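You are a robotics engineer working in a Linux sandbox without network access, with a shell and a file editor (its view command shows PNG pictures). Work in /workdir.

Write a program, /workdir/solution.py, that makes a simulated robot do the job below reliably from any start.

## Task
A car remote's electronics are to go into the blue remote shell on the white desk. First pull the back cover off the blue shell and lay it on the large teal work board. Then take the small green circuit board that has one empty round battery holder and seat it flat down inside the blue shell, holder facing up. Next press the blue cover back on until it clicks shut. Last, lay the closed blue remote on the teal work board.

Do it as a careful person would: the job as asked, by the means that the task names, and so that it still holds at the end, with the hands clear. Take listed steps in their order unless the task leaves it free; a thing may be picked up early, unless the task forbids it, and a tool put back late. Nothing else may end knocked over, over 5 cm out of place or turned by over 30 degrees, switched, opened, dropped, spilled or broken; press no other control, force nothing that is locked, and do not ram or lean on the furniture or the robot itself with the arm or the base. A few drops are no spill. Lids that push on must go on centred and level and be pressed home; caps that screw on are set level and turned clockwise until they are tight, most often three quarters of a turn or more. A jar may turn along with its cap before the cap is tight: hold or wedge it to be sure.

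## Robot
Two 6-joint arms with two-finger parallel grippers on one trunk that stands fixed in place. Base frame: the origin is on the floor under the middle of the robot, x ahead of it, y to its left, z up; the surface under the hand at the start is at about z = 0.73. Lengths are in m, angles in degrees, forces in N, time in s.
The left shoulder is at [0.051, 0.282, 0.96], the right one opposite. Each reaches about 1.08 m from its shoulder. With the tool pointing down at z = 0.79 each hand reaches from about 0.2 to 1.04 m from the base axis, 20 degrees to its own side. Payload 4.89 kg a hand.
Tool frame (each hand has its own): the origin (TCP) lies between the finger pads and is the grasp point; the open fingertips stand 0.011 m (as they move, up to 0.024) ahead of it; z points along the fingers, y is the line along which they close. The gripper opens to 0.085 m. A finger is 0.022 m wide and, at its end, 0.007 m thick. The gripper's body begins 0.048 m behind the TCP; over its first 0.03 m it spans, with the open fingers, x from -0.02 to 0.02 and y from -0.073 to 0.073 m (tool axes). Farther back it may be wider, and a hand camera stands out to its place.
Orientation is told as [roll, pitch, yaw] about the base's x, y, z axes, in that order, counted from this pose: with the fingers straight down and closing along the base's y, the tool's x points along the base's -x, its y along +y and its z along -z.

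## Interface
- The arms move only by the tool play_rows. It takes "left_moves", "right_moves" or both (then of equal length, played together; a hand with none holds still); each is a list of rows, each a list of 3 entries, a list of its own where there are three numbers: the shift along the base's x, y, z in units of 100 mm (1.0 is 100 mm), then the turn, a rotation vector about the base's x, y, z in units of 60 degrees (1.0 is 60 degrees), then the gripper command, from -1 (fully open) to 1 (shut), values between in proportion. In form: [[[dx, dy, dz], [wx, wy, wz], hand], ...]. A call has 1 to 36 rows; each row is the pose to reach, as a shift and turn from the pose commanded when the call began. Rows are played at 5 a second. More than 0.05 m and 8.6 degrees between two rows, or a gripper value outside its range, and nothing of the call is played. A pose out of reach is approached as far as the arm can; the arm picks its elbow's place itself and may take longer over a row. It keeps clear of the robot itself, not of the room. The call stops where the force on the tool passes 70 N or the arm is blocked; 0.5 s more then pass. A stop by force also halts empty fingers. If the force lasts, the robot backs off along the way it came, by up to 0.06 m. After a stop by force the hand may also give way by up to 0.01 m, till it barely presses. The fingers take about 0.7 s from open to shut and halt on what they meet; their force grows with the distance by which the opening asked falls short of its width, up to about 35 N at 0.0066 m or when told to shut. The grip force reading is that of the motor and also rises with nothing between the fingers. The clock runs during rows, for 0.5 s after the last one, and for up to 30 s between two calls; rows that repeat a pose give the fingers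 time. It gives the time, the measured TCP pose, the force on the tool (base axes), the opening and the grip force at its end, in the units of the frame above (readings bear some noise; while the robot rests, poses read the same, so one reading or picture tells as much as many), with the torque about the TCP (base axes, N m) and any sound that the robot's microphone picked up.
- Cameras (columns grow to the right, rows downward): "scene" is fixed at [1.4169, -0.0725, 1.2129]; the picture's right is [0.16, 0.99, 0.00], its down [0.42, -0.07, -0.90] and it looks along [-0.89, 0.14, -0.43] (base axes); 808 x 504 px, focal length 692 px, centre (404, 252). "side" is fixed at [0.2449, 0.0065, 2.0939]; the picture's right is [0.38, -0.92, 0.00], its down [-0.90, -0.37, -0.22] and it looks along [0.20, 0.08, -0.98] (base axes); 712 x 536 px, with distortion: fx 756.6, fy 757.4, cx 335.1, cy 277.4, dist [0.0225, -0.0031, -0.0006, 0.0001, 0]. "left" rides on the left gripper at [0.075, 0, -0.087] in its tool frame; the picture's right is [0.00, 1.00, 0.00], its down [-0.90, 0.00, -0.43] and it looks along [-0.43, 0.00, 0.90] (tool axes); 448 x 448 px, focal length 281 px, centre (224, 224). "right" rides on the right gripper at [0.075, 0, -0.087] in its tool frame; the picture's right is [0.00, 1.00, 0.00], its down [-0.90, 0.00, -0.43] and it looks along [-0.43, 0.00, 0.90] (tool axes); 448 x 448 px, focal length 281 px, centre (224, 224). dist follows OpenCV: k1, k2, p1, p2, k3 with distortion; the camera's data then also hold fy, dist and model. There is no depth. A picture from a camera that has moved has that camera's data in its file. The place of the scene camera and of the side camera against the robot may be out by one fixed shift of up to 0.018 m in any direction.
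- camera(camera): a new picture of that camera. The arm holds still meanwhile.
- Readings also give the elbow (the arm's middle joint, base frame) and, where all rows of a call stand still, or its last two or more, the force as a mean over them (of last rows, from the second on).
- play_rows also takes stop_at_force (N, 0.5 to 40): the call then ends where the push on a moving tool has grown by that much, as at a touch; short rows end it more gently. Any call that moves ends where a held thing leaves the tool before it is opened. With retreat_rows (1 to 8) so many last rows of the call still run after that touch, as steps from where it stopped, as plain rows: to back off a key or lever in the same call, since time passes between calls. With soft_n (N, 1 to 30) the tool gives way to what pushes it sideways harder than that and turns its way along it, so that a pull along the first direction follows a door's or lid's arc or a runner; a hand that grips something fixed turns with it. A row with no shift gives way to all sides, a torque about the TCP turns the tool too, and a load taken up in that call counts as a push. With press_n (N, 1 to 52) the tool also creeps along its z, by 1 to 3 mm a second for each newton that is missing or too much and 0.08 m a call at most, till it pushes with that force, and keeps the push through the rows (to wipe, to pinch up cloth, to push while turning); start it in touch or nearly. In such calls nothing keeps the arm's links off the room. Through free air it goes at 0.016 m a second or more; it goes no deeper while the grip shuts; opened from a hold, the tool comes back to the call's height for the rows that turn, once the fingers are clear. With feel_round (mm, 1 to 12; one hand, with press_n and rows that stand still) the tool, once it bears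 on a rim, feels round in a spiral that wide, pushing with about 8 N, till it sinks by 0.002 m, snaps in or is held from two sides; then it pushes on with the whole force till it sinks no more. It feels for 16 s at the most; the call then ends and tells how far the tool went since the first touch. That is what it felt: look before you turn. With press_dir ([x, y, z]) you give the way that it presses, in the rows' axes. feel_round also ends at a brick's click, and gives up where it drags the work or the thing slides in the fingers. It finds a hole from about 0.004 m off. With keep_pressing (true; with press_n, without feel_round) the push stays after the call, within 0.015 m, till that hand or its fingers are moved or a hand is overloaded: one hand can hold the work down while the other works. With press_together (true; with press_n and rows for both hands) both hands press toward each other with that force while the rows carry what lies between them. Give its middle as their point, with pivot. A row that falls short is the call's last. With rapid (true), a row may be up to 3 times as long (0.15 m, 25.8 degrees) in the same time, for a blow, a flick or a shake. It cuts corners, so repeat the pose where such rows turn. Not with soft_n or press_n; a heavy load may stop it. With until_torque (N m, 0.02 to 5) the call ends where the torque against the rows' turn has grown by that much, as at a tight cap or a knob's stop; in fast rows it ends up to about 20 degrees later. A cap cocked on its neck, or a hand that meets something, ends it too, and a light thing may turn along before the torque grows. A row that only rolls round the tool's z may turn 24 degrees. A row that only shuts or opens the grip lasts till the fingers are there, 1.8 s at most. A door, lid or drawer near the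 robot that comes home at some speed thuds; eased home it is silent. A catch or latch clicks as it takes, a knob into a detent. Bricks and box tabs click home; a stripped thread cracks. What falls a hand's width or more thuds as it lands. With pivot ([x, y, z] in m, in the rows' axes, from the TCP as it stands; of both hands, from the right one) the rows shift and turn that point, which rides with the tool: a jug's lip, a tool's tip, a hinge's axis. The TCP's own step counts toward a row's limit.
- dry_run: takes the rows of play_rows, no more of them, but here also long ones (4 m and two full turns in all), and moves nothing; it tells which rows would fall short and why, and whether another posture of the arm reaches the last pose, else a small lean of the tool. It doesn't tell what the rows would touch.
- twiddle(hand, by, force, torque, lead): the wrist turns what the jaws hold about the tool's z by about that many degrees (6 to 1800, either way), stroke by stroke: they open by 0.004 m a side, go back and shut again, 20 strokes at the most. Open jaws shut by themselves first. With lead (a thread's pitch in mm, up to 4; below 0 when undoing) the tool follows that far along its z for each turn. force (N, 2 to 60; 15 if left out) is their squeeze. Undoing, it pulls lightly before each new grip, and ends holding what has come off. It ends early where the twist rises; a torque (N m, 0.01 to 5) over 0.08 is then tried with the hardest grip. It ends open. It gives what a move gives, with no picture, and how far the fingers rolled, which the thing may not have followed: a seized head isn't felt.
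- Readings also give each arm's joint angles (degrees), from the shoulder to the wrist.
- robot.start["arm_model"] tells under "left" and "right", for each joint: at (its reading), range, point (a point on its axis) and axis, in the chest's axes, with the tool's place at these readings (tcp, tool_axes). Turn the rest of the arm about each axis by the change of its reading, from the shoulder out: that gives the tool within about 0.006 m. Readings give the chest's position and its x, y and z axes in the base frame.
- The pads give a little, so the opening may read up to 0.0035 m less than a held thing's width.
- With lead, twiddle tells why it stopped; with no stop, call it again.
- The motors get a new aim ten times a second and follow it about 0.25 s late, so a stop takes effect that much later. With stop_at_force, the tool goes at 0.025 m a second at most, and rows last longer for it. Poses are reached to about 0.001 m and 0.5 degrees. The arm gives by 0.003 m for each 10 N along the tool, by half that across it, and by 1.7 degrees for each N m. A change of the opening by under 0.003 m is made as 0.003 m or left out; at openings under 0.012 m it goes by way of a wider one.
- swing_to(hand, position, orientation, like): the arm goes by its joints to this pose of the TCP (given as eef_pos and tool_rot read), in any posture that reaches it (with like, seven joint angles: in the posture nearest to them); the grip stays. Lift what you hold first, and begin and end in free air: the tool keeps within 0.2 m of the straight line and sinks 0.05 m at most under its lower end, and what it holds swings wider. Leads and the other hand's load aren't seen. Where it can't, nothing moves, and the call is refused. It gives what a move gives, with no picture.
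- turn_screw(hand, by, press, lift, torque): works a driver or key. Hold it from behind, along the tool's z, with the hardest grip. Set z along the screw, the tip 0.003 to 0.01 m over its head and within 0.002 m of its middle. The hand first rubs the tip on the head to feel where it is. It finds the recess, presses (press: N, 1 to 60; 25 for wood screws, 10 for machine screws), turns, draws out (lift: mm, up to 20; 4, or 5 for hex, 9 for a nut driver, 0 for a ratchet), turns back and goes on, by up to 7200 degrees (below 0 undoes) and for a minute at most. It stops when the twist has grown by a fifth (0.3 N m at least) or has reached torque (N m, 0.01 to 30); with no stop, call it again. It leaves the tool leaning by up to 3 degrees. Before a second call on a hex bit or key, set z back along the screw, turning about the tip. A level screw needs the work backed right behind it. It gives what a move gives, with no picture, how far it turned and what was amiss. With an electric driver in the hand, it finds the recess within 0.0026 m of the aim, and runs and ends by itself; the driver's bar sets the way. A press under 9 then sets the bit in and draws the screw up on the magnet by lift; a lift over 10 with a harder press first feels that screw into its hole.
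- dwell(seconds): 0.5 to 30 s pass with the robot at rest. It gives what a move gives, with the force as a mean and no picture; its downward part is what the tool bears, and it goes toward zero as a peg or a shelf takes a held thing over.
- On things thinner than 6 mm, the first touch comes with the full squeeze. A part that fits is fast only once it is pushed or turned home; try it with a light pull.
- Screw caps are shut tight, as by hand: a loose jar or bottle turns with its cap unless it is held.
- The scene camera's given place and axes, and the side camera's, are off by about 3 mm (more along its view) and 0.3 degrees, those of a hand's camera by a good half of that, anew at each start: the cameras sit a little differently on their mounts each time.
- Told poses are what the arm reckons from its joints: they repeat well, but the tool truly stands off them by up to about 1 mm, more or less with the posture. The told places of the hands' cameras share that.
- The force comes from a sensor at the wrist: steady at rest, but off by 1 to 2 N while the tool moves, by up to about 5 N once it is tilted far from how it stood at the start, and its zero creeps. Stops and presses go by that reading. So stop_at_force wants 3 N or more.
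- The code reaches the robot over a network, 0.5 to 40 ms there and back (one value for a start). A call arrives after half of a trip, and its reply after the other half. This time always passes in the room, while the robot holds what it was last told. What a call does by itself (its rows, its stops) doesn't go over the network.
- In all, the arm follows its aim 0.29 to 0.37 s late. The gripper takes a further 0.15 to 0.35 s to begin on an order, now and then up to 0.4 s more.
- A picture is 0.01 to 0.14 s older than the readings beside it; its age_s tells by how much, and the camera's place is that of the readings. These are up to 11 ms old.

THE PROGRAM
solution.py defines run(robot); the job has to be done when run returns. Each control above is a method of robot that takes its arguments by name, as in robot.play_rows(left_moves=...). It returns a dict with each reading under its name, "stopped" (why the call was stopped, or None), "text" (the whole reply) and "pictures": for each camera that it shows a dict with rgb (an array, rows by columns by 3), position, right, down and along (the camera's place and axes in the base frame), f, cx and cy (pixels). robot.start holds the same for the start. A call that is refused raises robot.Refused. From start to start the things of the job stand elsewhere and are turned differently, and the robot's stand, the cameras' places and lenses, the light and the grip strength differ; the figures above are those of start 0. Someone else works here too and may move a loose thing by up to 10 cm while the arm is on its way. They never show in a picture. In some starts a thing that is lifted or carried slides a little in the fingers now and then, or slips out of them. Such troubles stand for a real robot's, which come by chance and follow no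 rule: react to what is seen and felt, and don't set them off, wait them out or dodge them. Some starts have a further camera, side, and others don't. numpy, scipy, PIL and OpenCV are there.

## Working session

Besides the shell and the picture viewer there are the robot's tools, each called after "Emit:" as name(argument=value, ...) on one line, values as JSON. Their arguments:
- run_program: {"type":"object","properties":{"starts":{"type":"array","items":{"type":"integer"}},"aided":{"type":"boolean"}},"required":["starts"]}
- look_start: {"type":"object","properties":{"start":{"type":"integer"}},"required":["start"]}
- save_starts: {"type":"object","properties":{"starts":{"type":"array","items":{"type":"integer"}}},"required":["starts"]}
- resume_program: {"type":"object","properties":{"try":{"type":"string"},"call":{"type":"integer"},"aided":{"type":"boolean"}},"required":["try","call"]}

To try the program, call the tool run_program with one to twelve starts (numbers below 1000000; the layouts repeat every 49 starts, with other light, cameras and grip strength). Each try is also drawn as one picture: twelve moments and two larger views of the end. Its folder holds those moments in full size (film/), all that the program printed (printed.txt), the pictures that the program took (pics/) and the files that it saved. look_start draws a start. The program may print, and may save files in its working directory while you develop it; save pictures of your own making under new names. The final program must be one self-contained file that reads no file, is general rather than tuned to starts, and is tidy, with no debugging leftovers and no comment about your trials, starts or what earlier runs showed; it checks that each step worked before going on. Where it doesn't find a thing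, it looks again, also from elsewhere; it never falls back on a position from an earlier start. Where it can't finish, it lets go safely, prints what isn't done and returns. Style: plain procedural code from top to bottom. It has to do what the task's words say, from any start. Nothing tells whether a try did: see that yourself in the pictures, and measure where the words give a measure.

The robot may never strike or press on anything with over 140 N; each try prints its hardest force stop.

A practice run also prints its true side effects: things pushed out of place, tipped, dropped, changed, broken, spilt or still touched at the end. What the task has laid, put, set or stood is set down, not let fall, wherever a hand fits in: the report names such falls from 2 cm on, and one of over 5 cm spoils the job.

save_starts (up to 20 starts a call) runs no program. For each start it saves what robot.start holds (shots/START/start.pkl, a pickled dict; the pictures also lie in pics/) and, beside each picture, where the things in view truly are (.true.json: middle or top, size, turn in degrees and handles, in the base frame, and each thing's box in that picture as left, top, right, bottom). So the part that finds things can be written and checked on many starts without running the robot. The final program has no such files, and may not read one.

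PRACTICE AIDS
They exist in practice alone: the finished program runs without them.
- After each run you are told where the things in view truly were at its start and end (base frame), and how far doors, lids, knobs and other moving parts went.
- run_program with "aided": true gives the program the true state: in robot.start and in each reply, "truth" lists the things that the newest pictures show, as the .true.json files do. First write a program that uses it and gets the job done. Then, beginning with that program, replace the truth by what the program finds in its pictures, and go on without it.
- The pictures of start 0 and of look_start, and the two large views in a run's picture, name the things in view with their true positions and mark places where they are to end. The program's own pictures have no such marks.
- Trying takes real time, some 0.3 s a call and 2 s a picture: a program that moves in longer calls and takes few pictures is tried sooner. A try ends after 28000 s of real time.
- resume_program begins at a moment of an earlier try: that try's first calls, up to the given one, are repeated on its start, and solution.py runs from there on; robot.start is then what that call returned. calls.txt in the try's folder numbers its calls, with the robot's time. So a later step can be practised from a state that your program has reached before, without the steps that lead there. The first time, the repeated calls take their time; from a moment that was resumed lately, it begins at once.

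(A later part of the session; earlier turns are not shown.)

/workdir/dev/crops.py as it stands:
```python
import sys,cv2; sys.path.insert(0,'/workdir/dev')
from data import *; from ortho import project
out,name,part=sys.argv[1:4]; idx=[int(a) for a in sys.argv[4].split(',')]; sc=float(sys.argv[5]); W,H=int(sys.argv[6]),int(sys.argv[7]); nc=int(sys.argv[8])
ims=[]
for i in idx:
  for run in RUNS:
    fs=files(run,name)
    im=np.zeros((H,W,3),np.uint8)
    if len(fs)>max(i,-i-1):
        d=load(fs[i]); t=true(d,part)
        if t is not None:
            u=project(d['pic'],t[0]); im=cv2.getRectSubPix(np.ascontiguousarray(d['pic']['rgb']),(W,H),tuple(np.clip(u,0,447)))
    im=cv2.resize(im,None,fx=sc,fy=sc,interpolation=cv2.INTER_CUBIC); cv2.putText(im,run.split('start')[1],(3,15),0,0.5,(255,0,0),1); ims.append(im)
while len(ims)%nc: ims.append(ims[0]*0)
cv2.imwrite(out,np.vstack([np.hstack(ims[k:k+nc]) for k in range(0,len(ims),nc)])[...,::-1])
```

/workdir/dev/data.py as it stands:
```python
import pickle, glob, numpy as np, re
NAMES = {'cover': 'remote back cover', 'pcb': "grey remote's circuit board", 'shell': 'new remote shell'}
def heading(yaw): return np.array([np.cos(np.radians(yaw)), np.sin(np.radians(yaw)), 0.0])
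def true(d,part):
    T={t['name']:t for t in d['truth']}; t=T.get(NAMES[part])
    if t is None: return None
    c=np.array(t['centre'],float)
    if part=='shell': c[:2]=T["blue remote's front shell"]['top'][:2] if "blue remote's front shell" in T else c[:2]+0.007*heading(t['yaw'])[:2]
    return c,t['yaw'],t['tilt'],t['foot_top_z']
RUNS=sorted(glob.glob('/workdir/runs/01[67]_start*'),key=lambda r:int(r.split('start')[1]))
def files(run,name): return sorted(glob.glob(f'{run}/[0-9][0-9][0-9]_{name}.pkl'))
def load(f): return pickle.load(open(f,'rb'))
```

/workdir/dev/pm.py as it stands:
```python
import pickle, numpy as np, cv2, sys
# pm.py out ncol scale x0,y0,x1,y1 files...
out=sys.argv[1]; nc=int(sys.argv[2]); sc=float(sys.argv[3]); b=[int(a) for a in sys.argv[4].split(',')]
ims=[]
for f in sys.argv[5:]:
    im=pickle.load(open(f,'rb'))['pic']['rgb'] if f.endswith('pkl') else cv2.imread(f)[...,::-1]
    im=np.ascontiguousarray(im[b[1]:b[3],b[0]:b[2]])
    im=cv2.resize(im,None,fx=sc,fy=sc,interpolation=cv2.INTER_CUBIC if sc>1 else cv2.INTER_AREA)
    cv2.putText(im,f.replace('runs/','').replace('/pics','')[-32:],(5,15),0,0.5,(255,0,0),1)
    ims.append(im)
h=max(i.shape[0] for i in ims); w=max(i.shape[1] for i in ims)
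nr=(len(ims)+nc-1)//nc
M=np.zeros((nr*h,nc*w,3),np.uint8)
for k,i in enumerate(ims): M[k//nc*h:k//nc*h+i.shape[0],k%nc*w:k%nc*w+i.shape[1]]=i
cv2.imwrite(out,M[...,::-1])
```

View /workdir/dev/v.png

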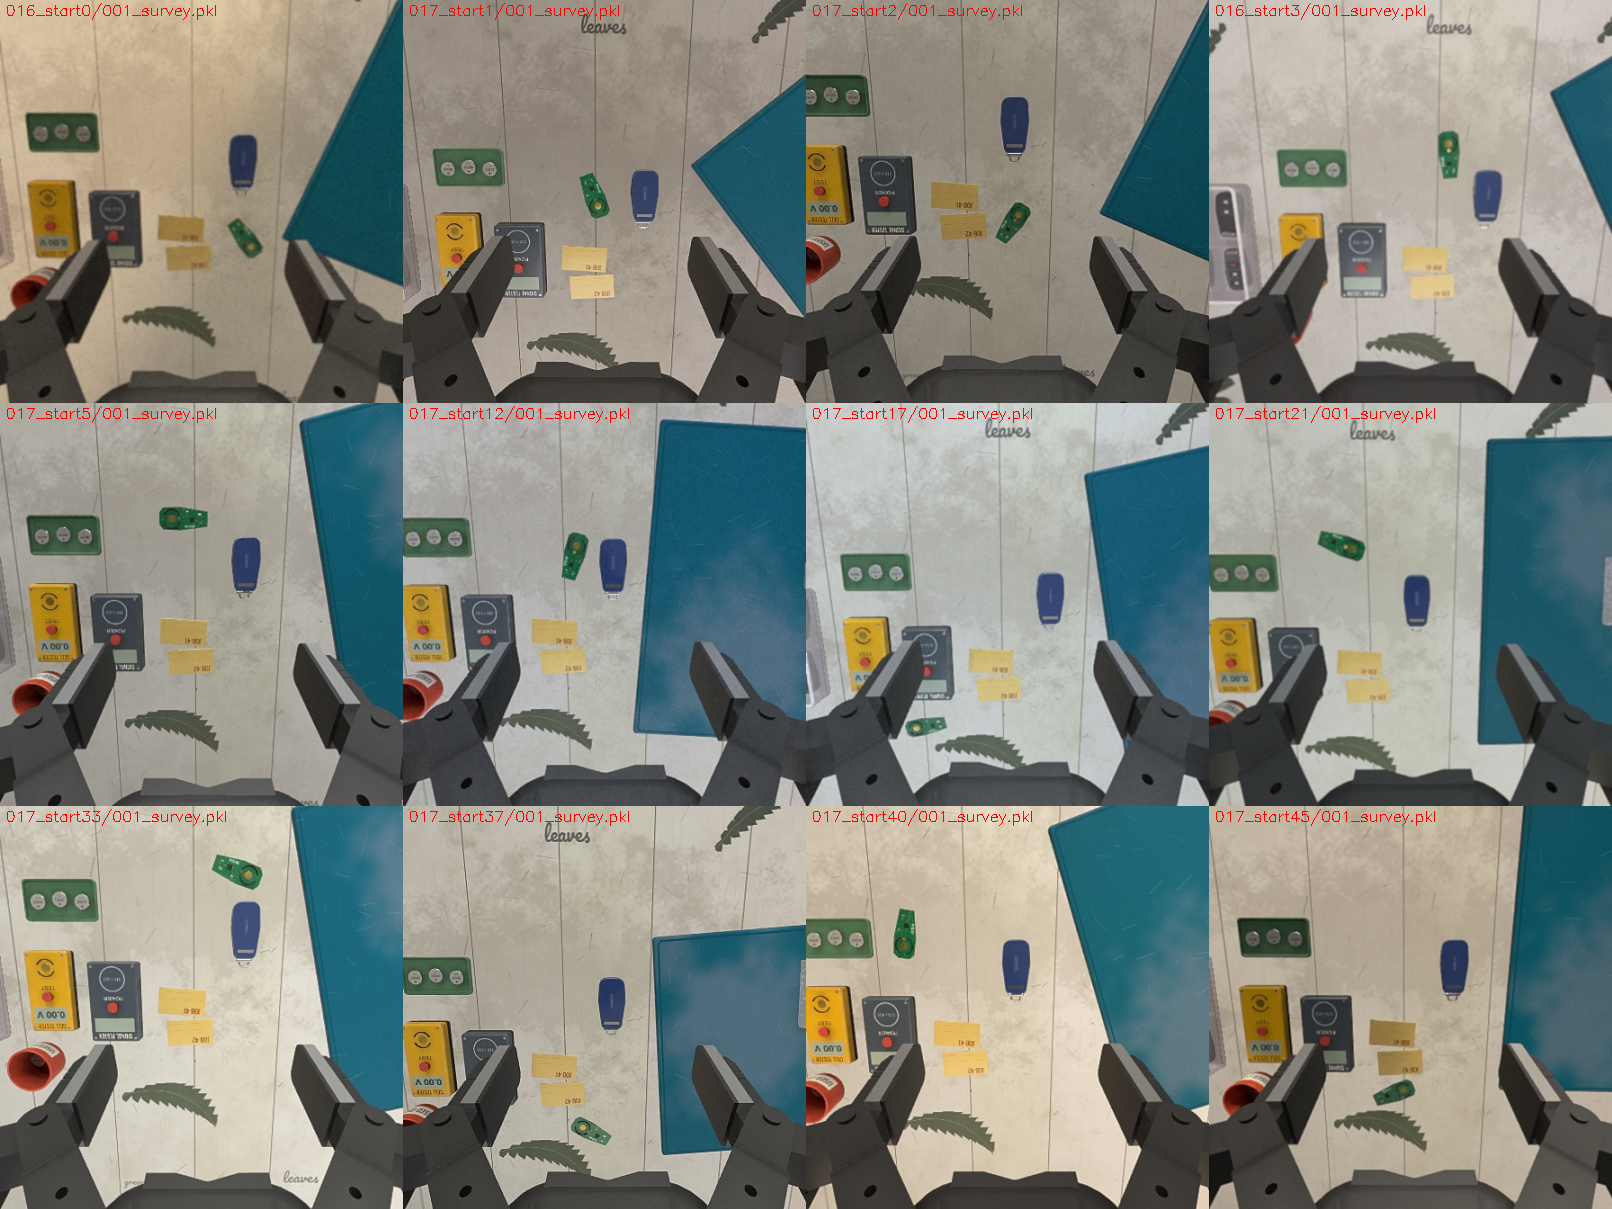

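View /workdir/dev/v2.png

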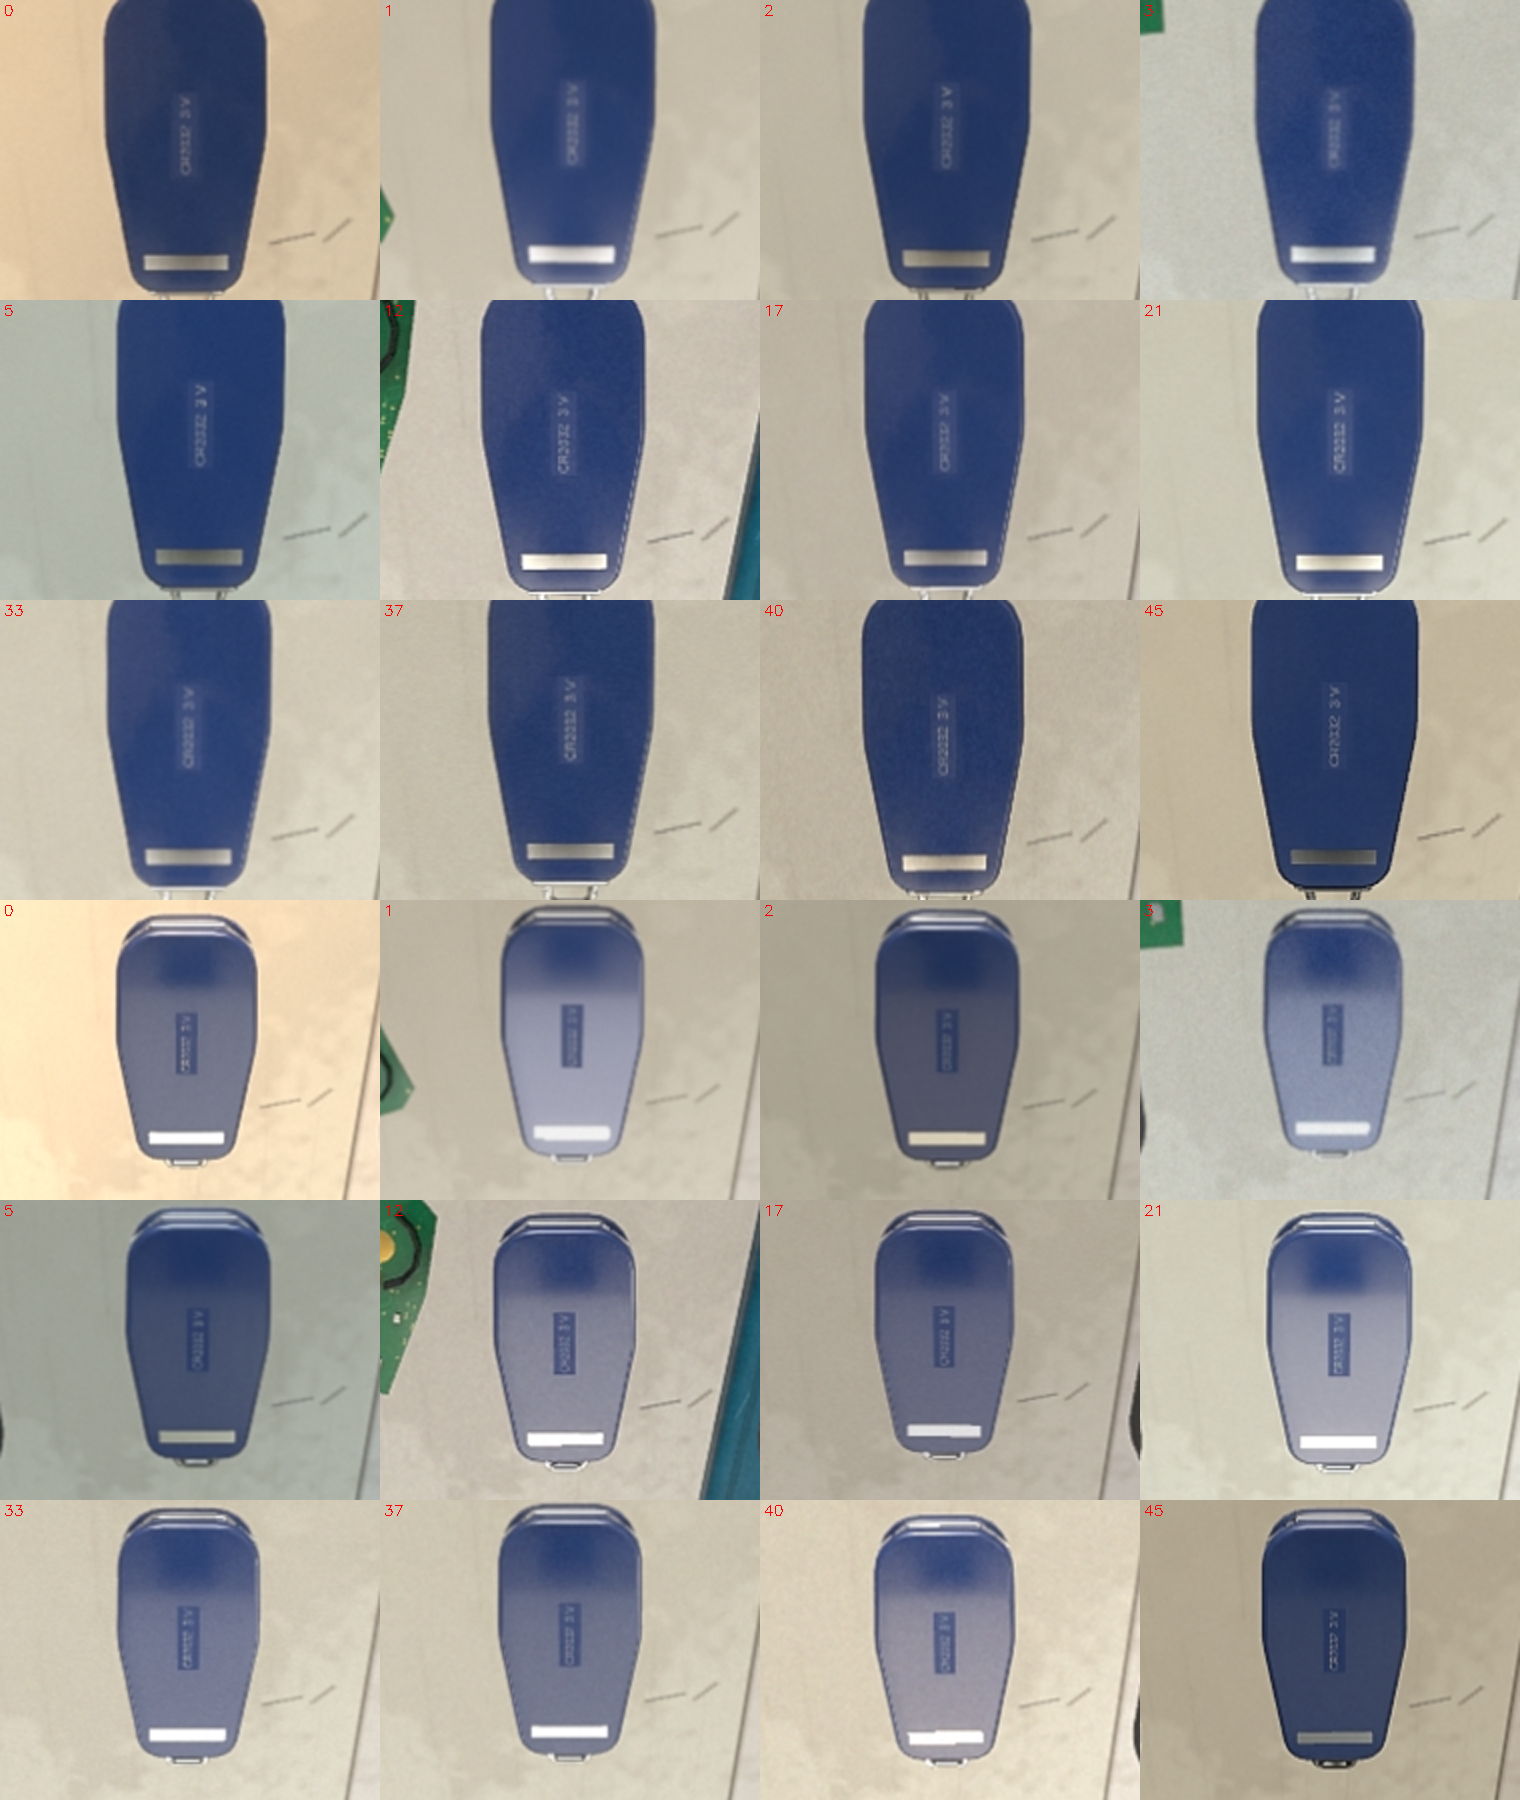

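```bash
cd /workdir; python3 dev/crops.py dev/v.png shell shell 7,8 1.8 210 190 4;  python3 dev/crops.py dev/v2.png pcb pcb 6,10 2 190 170 4
```

```text
(no output)
```

View /workdir/dev/v.png

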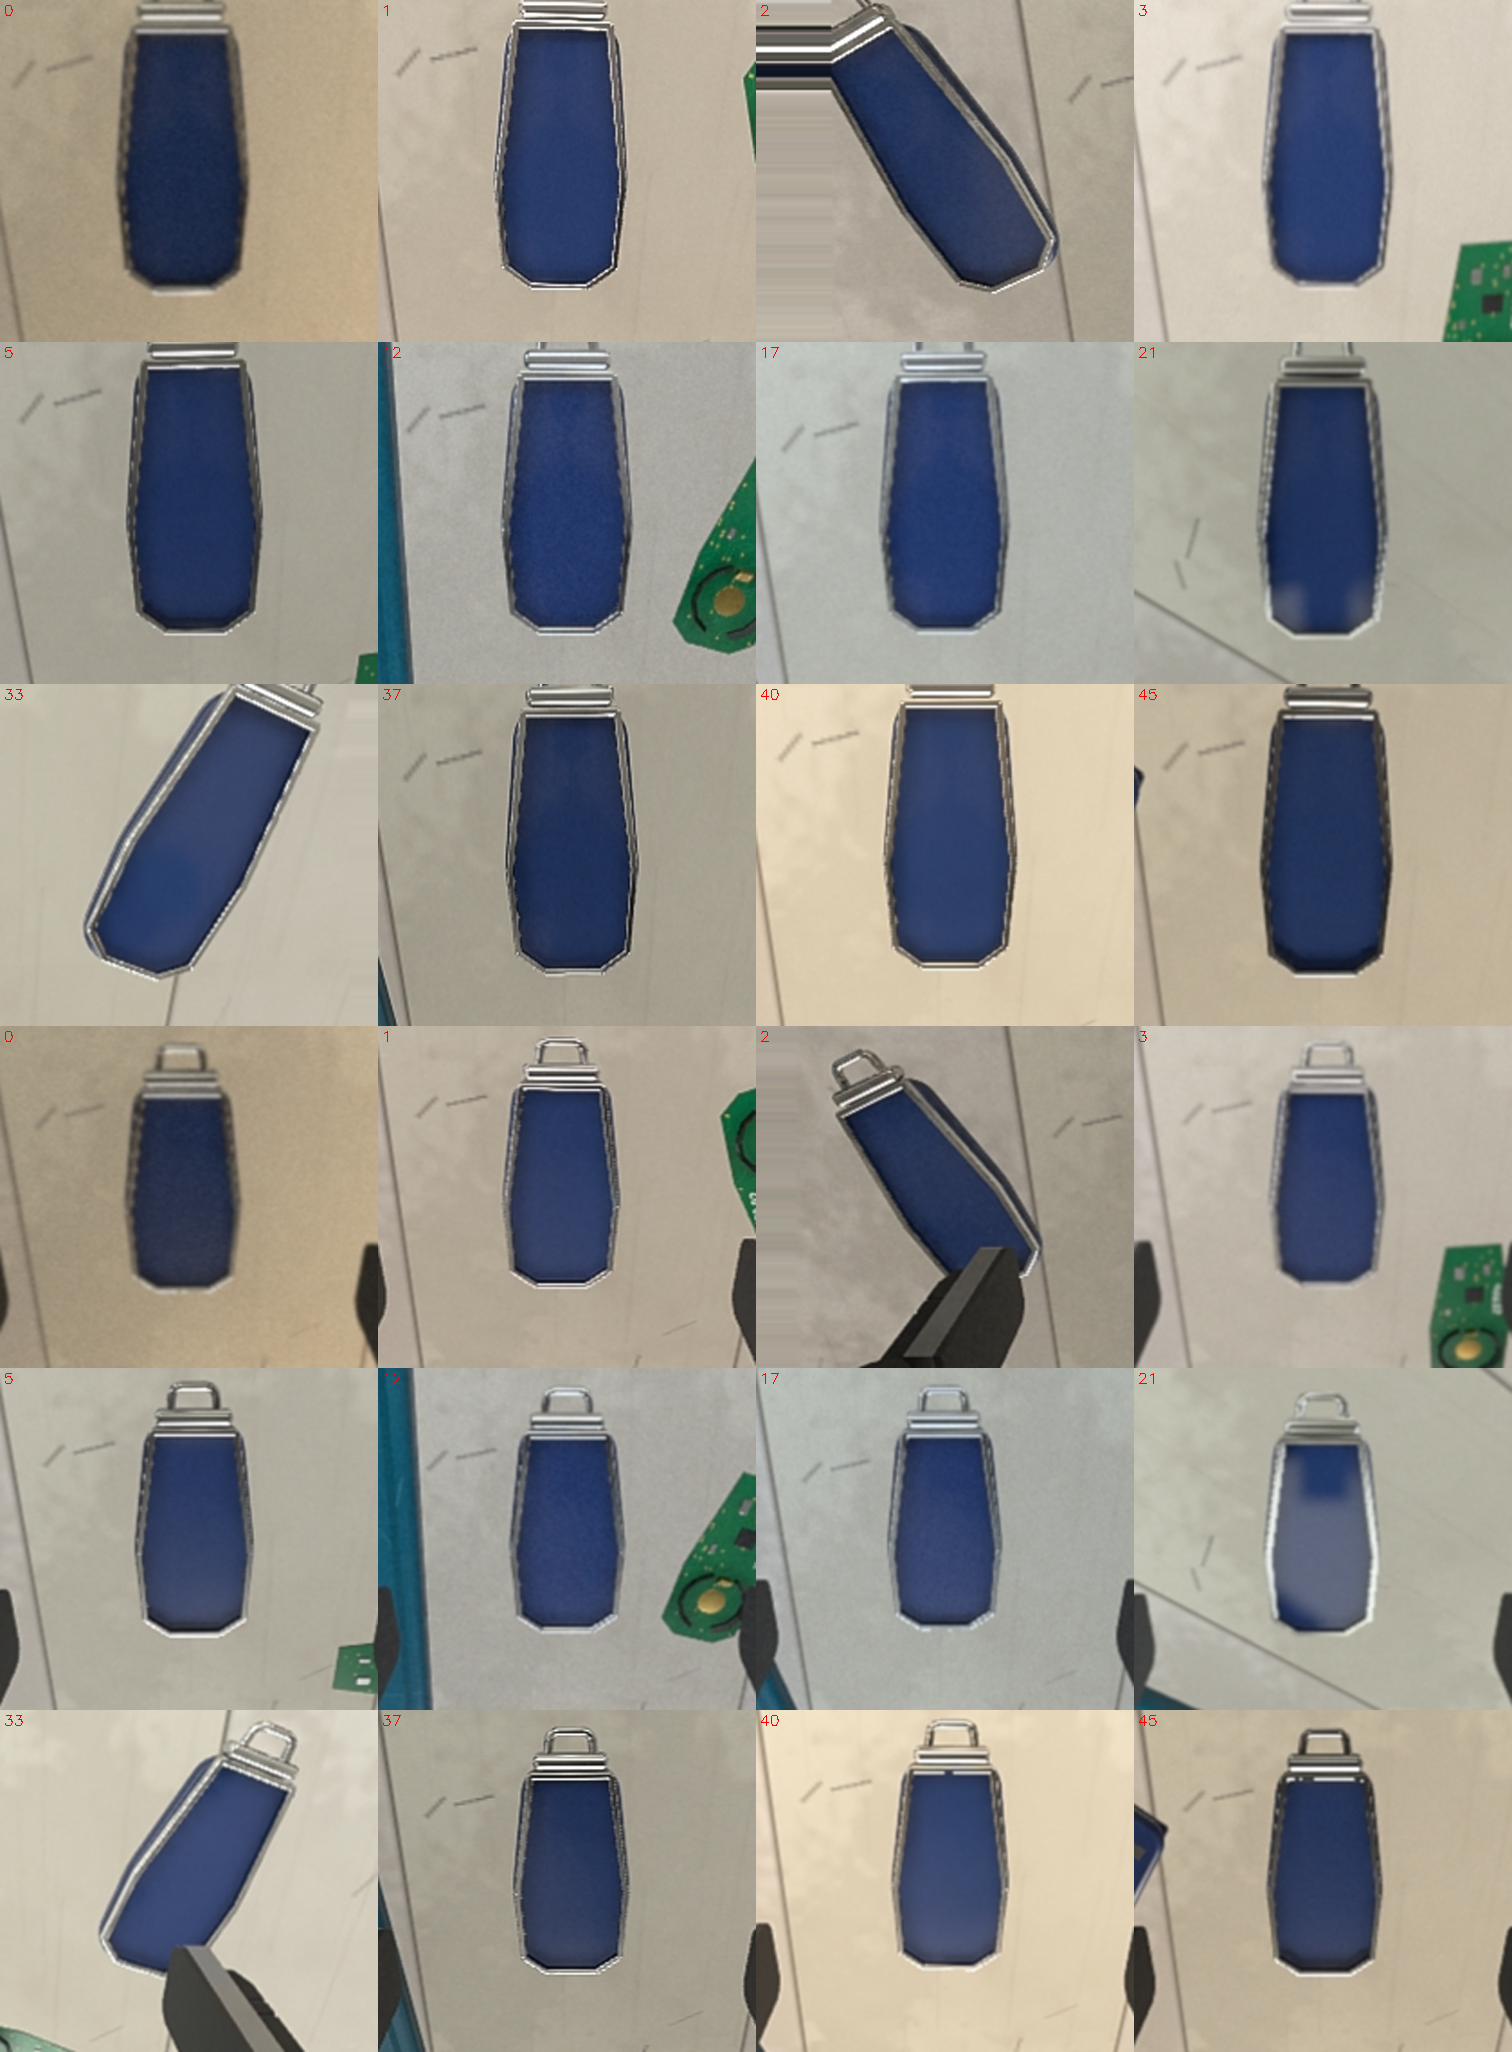

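View /workdir/dev/v2.png

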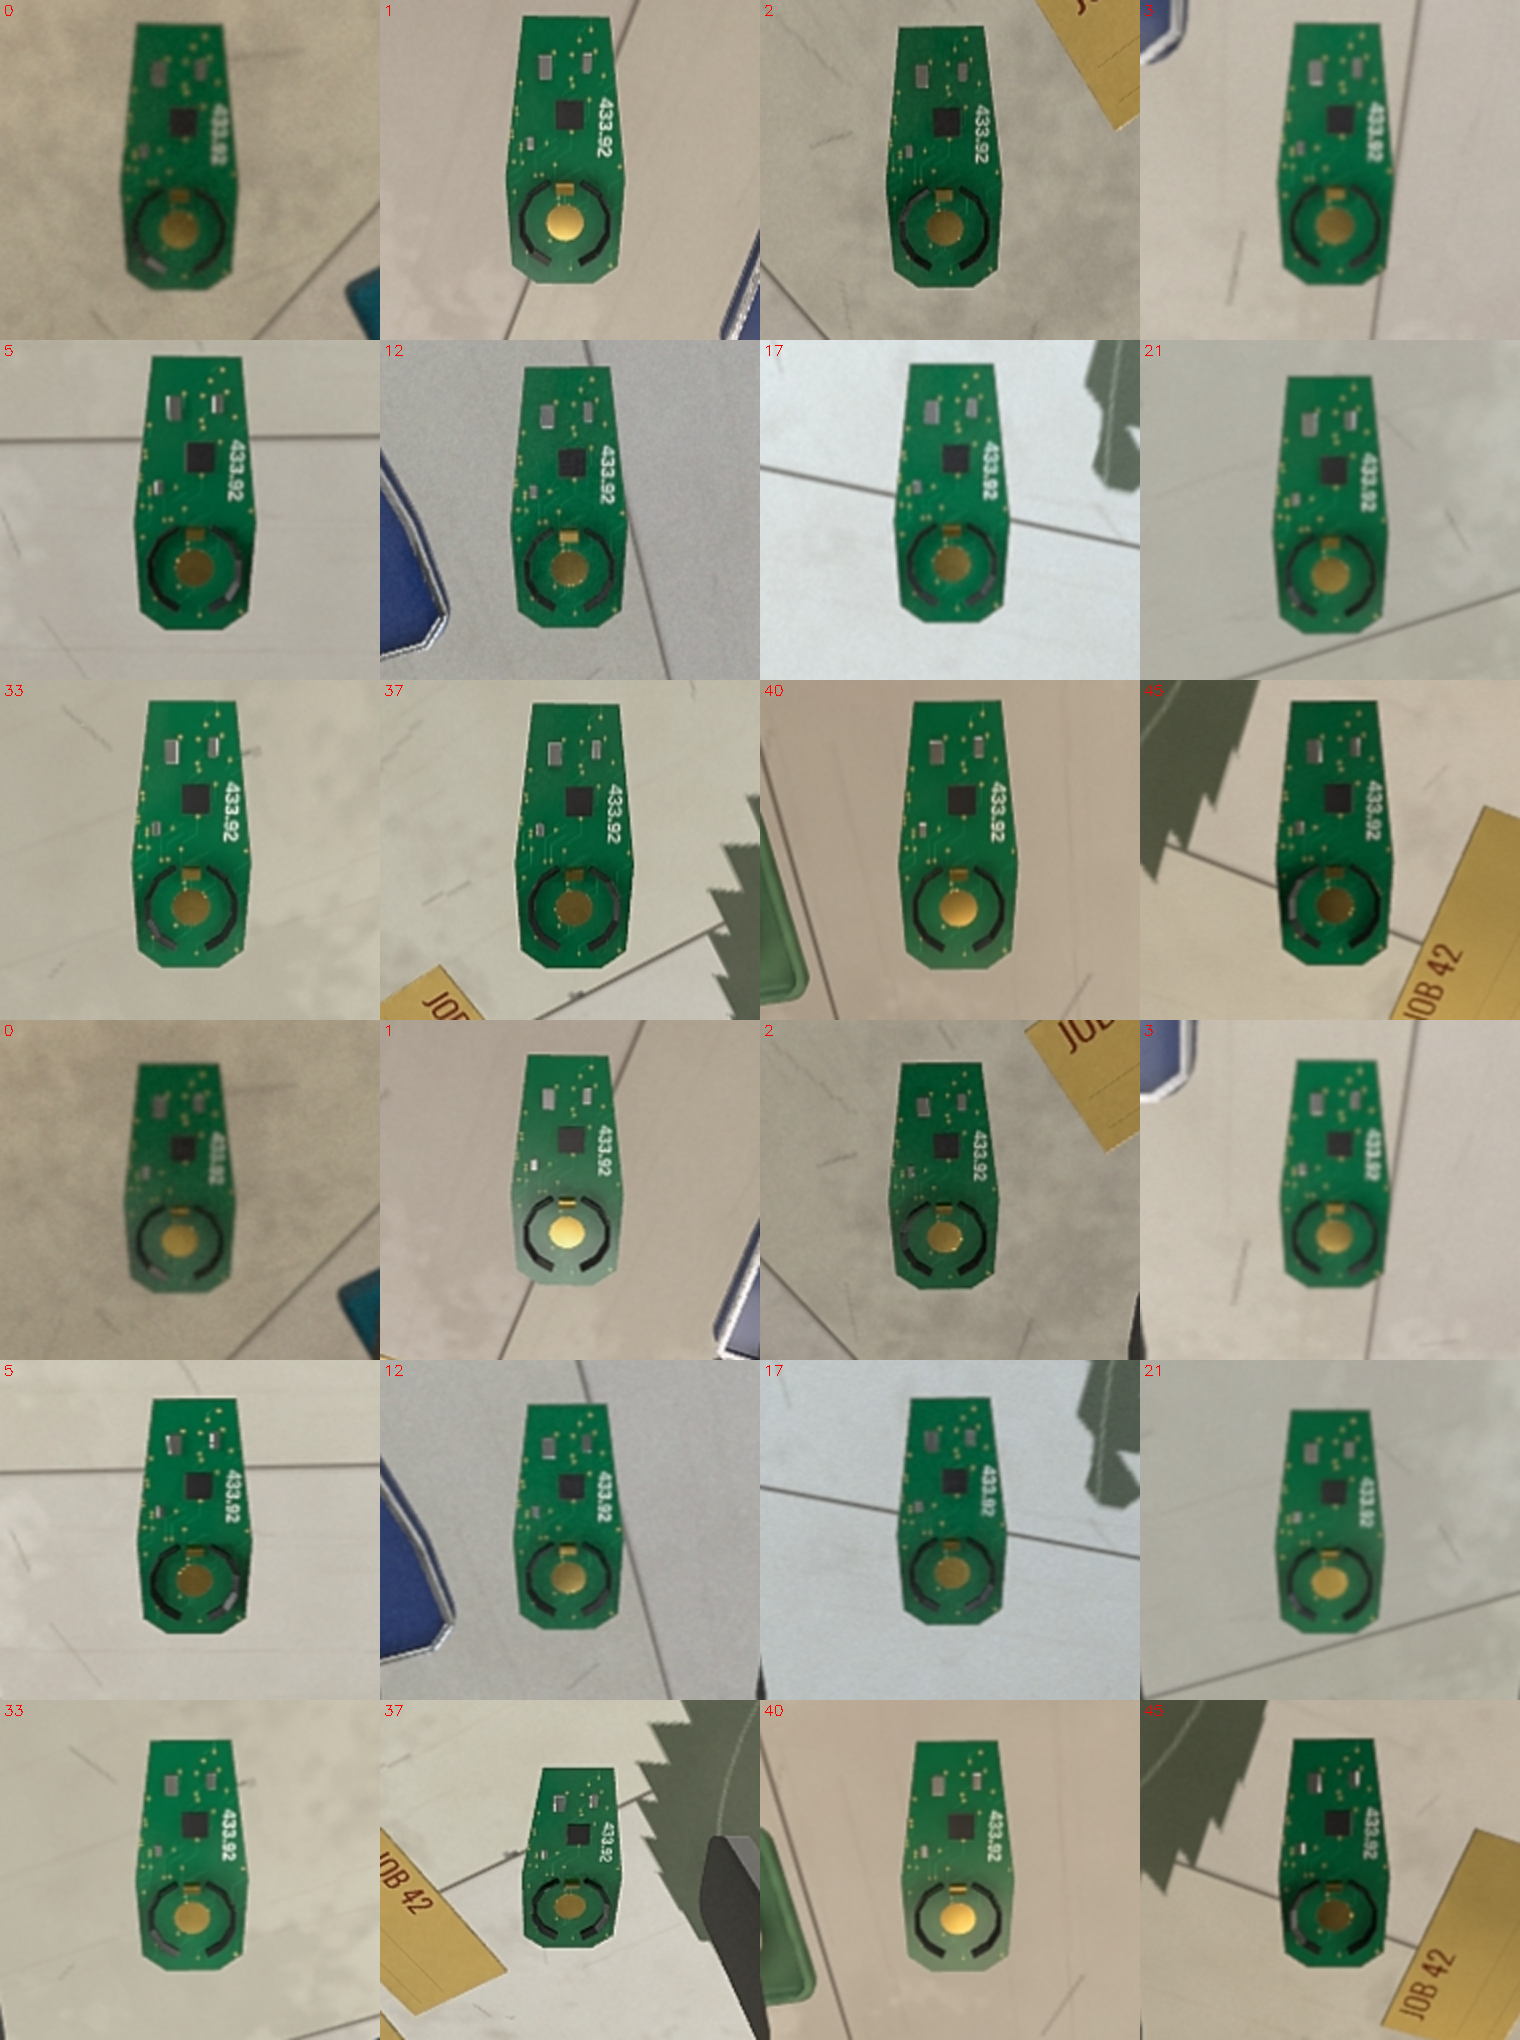

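```bash
cd /workdir; R="016_start0 017_start5 017_start12 017_start40"; python3 dev/pm.py dev/v.png 4 1.0 0,0,448,448 $(for n in pcb_held pcb_beside pcb_over filled; do for s in $R; do ls runs/$s/*_$n.pkl | head -1; done; done);  python3 dev/pm.py dev/v2.png 4 1.0 0,0,448,448 $(for n in cover_gripped cover_beside cover_over loose; do for s in $R; do ls runs/$s/*_$n.pkl | head -1; done; done)
```

```text
(no output)
```

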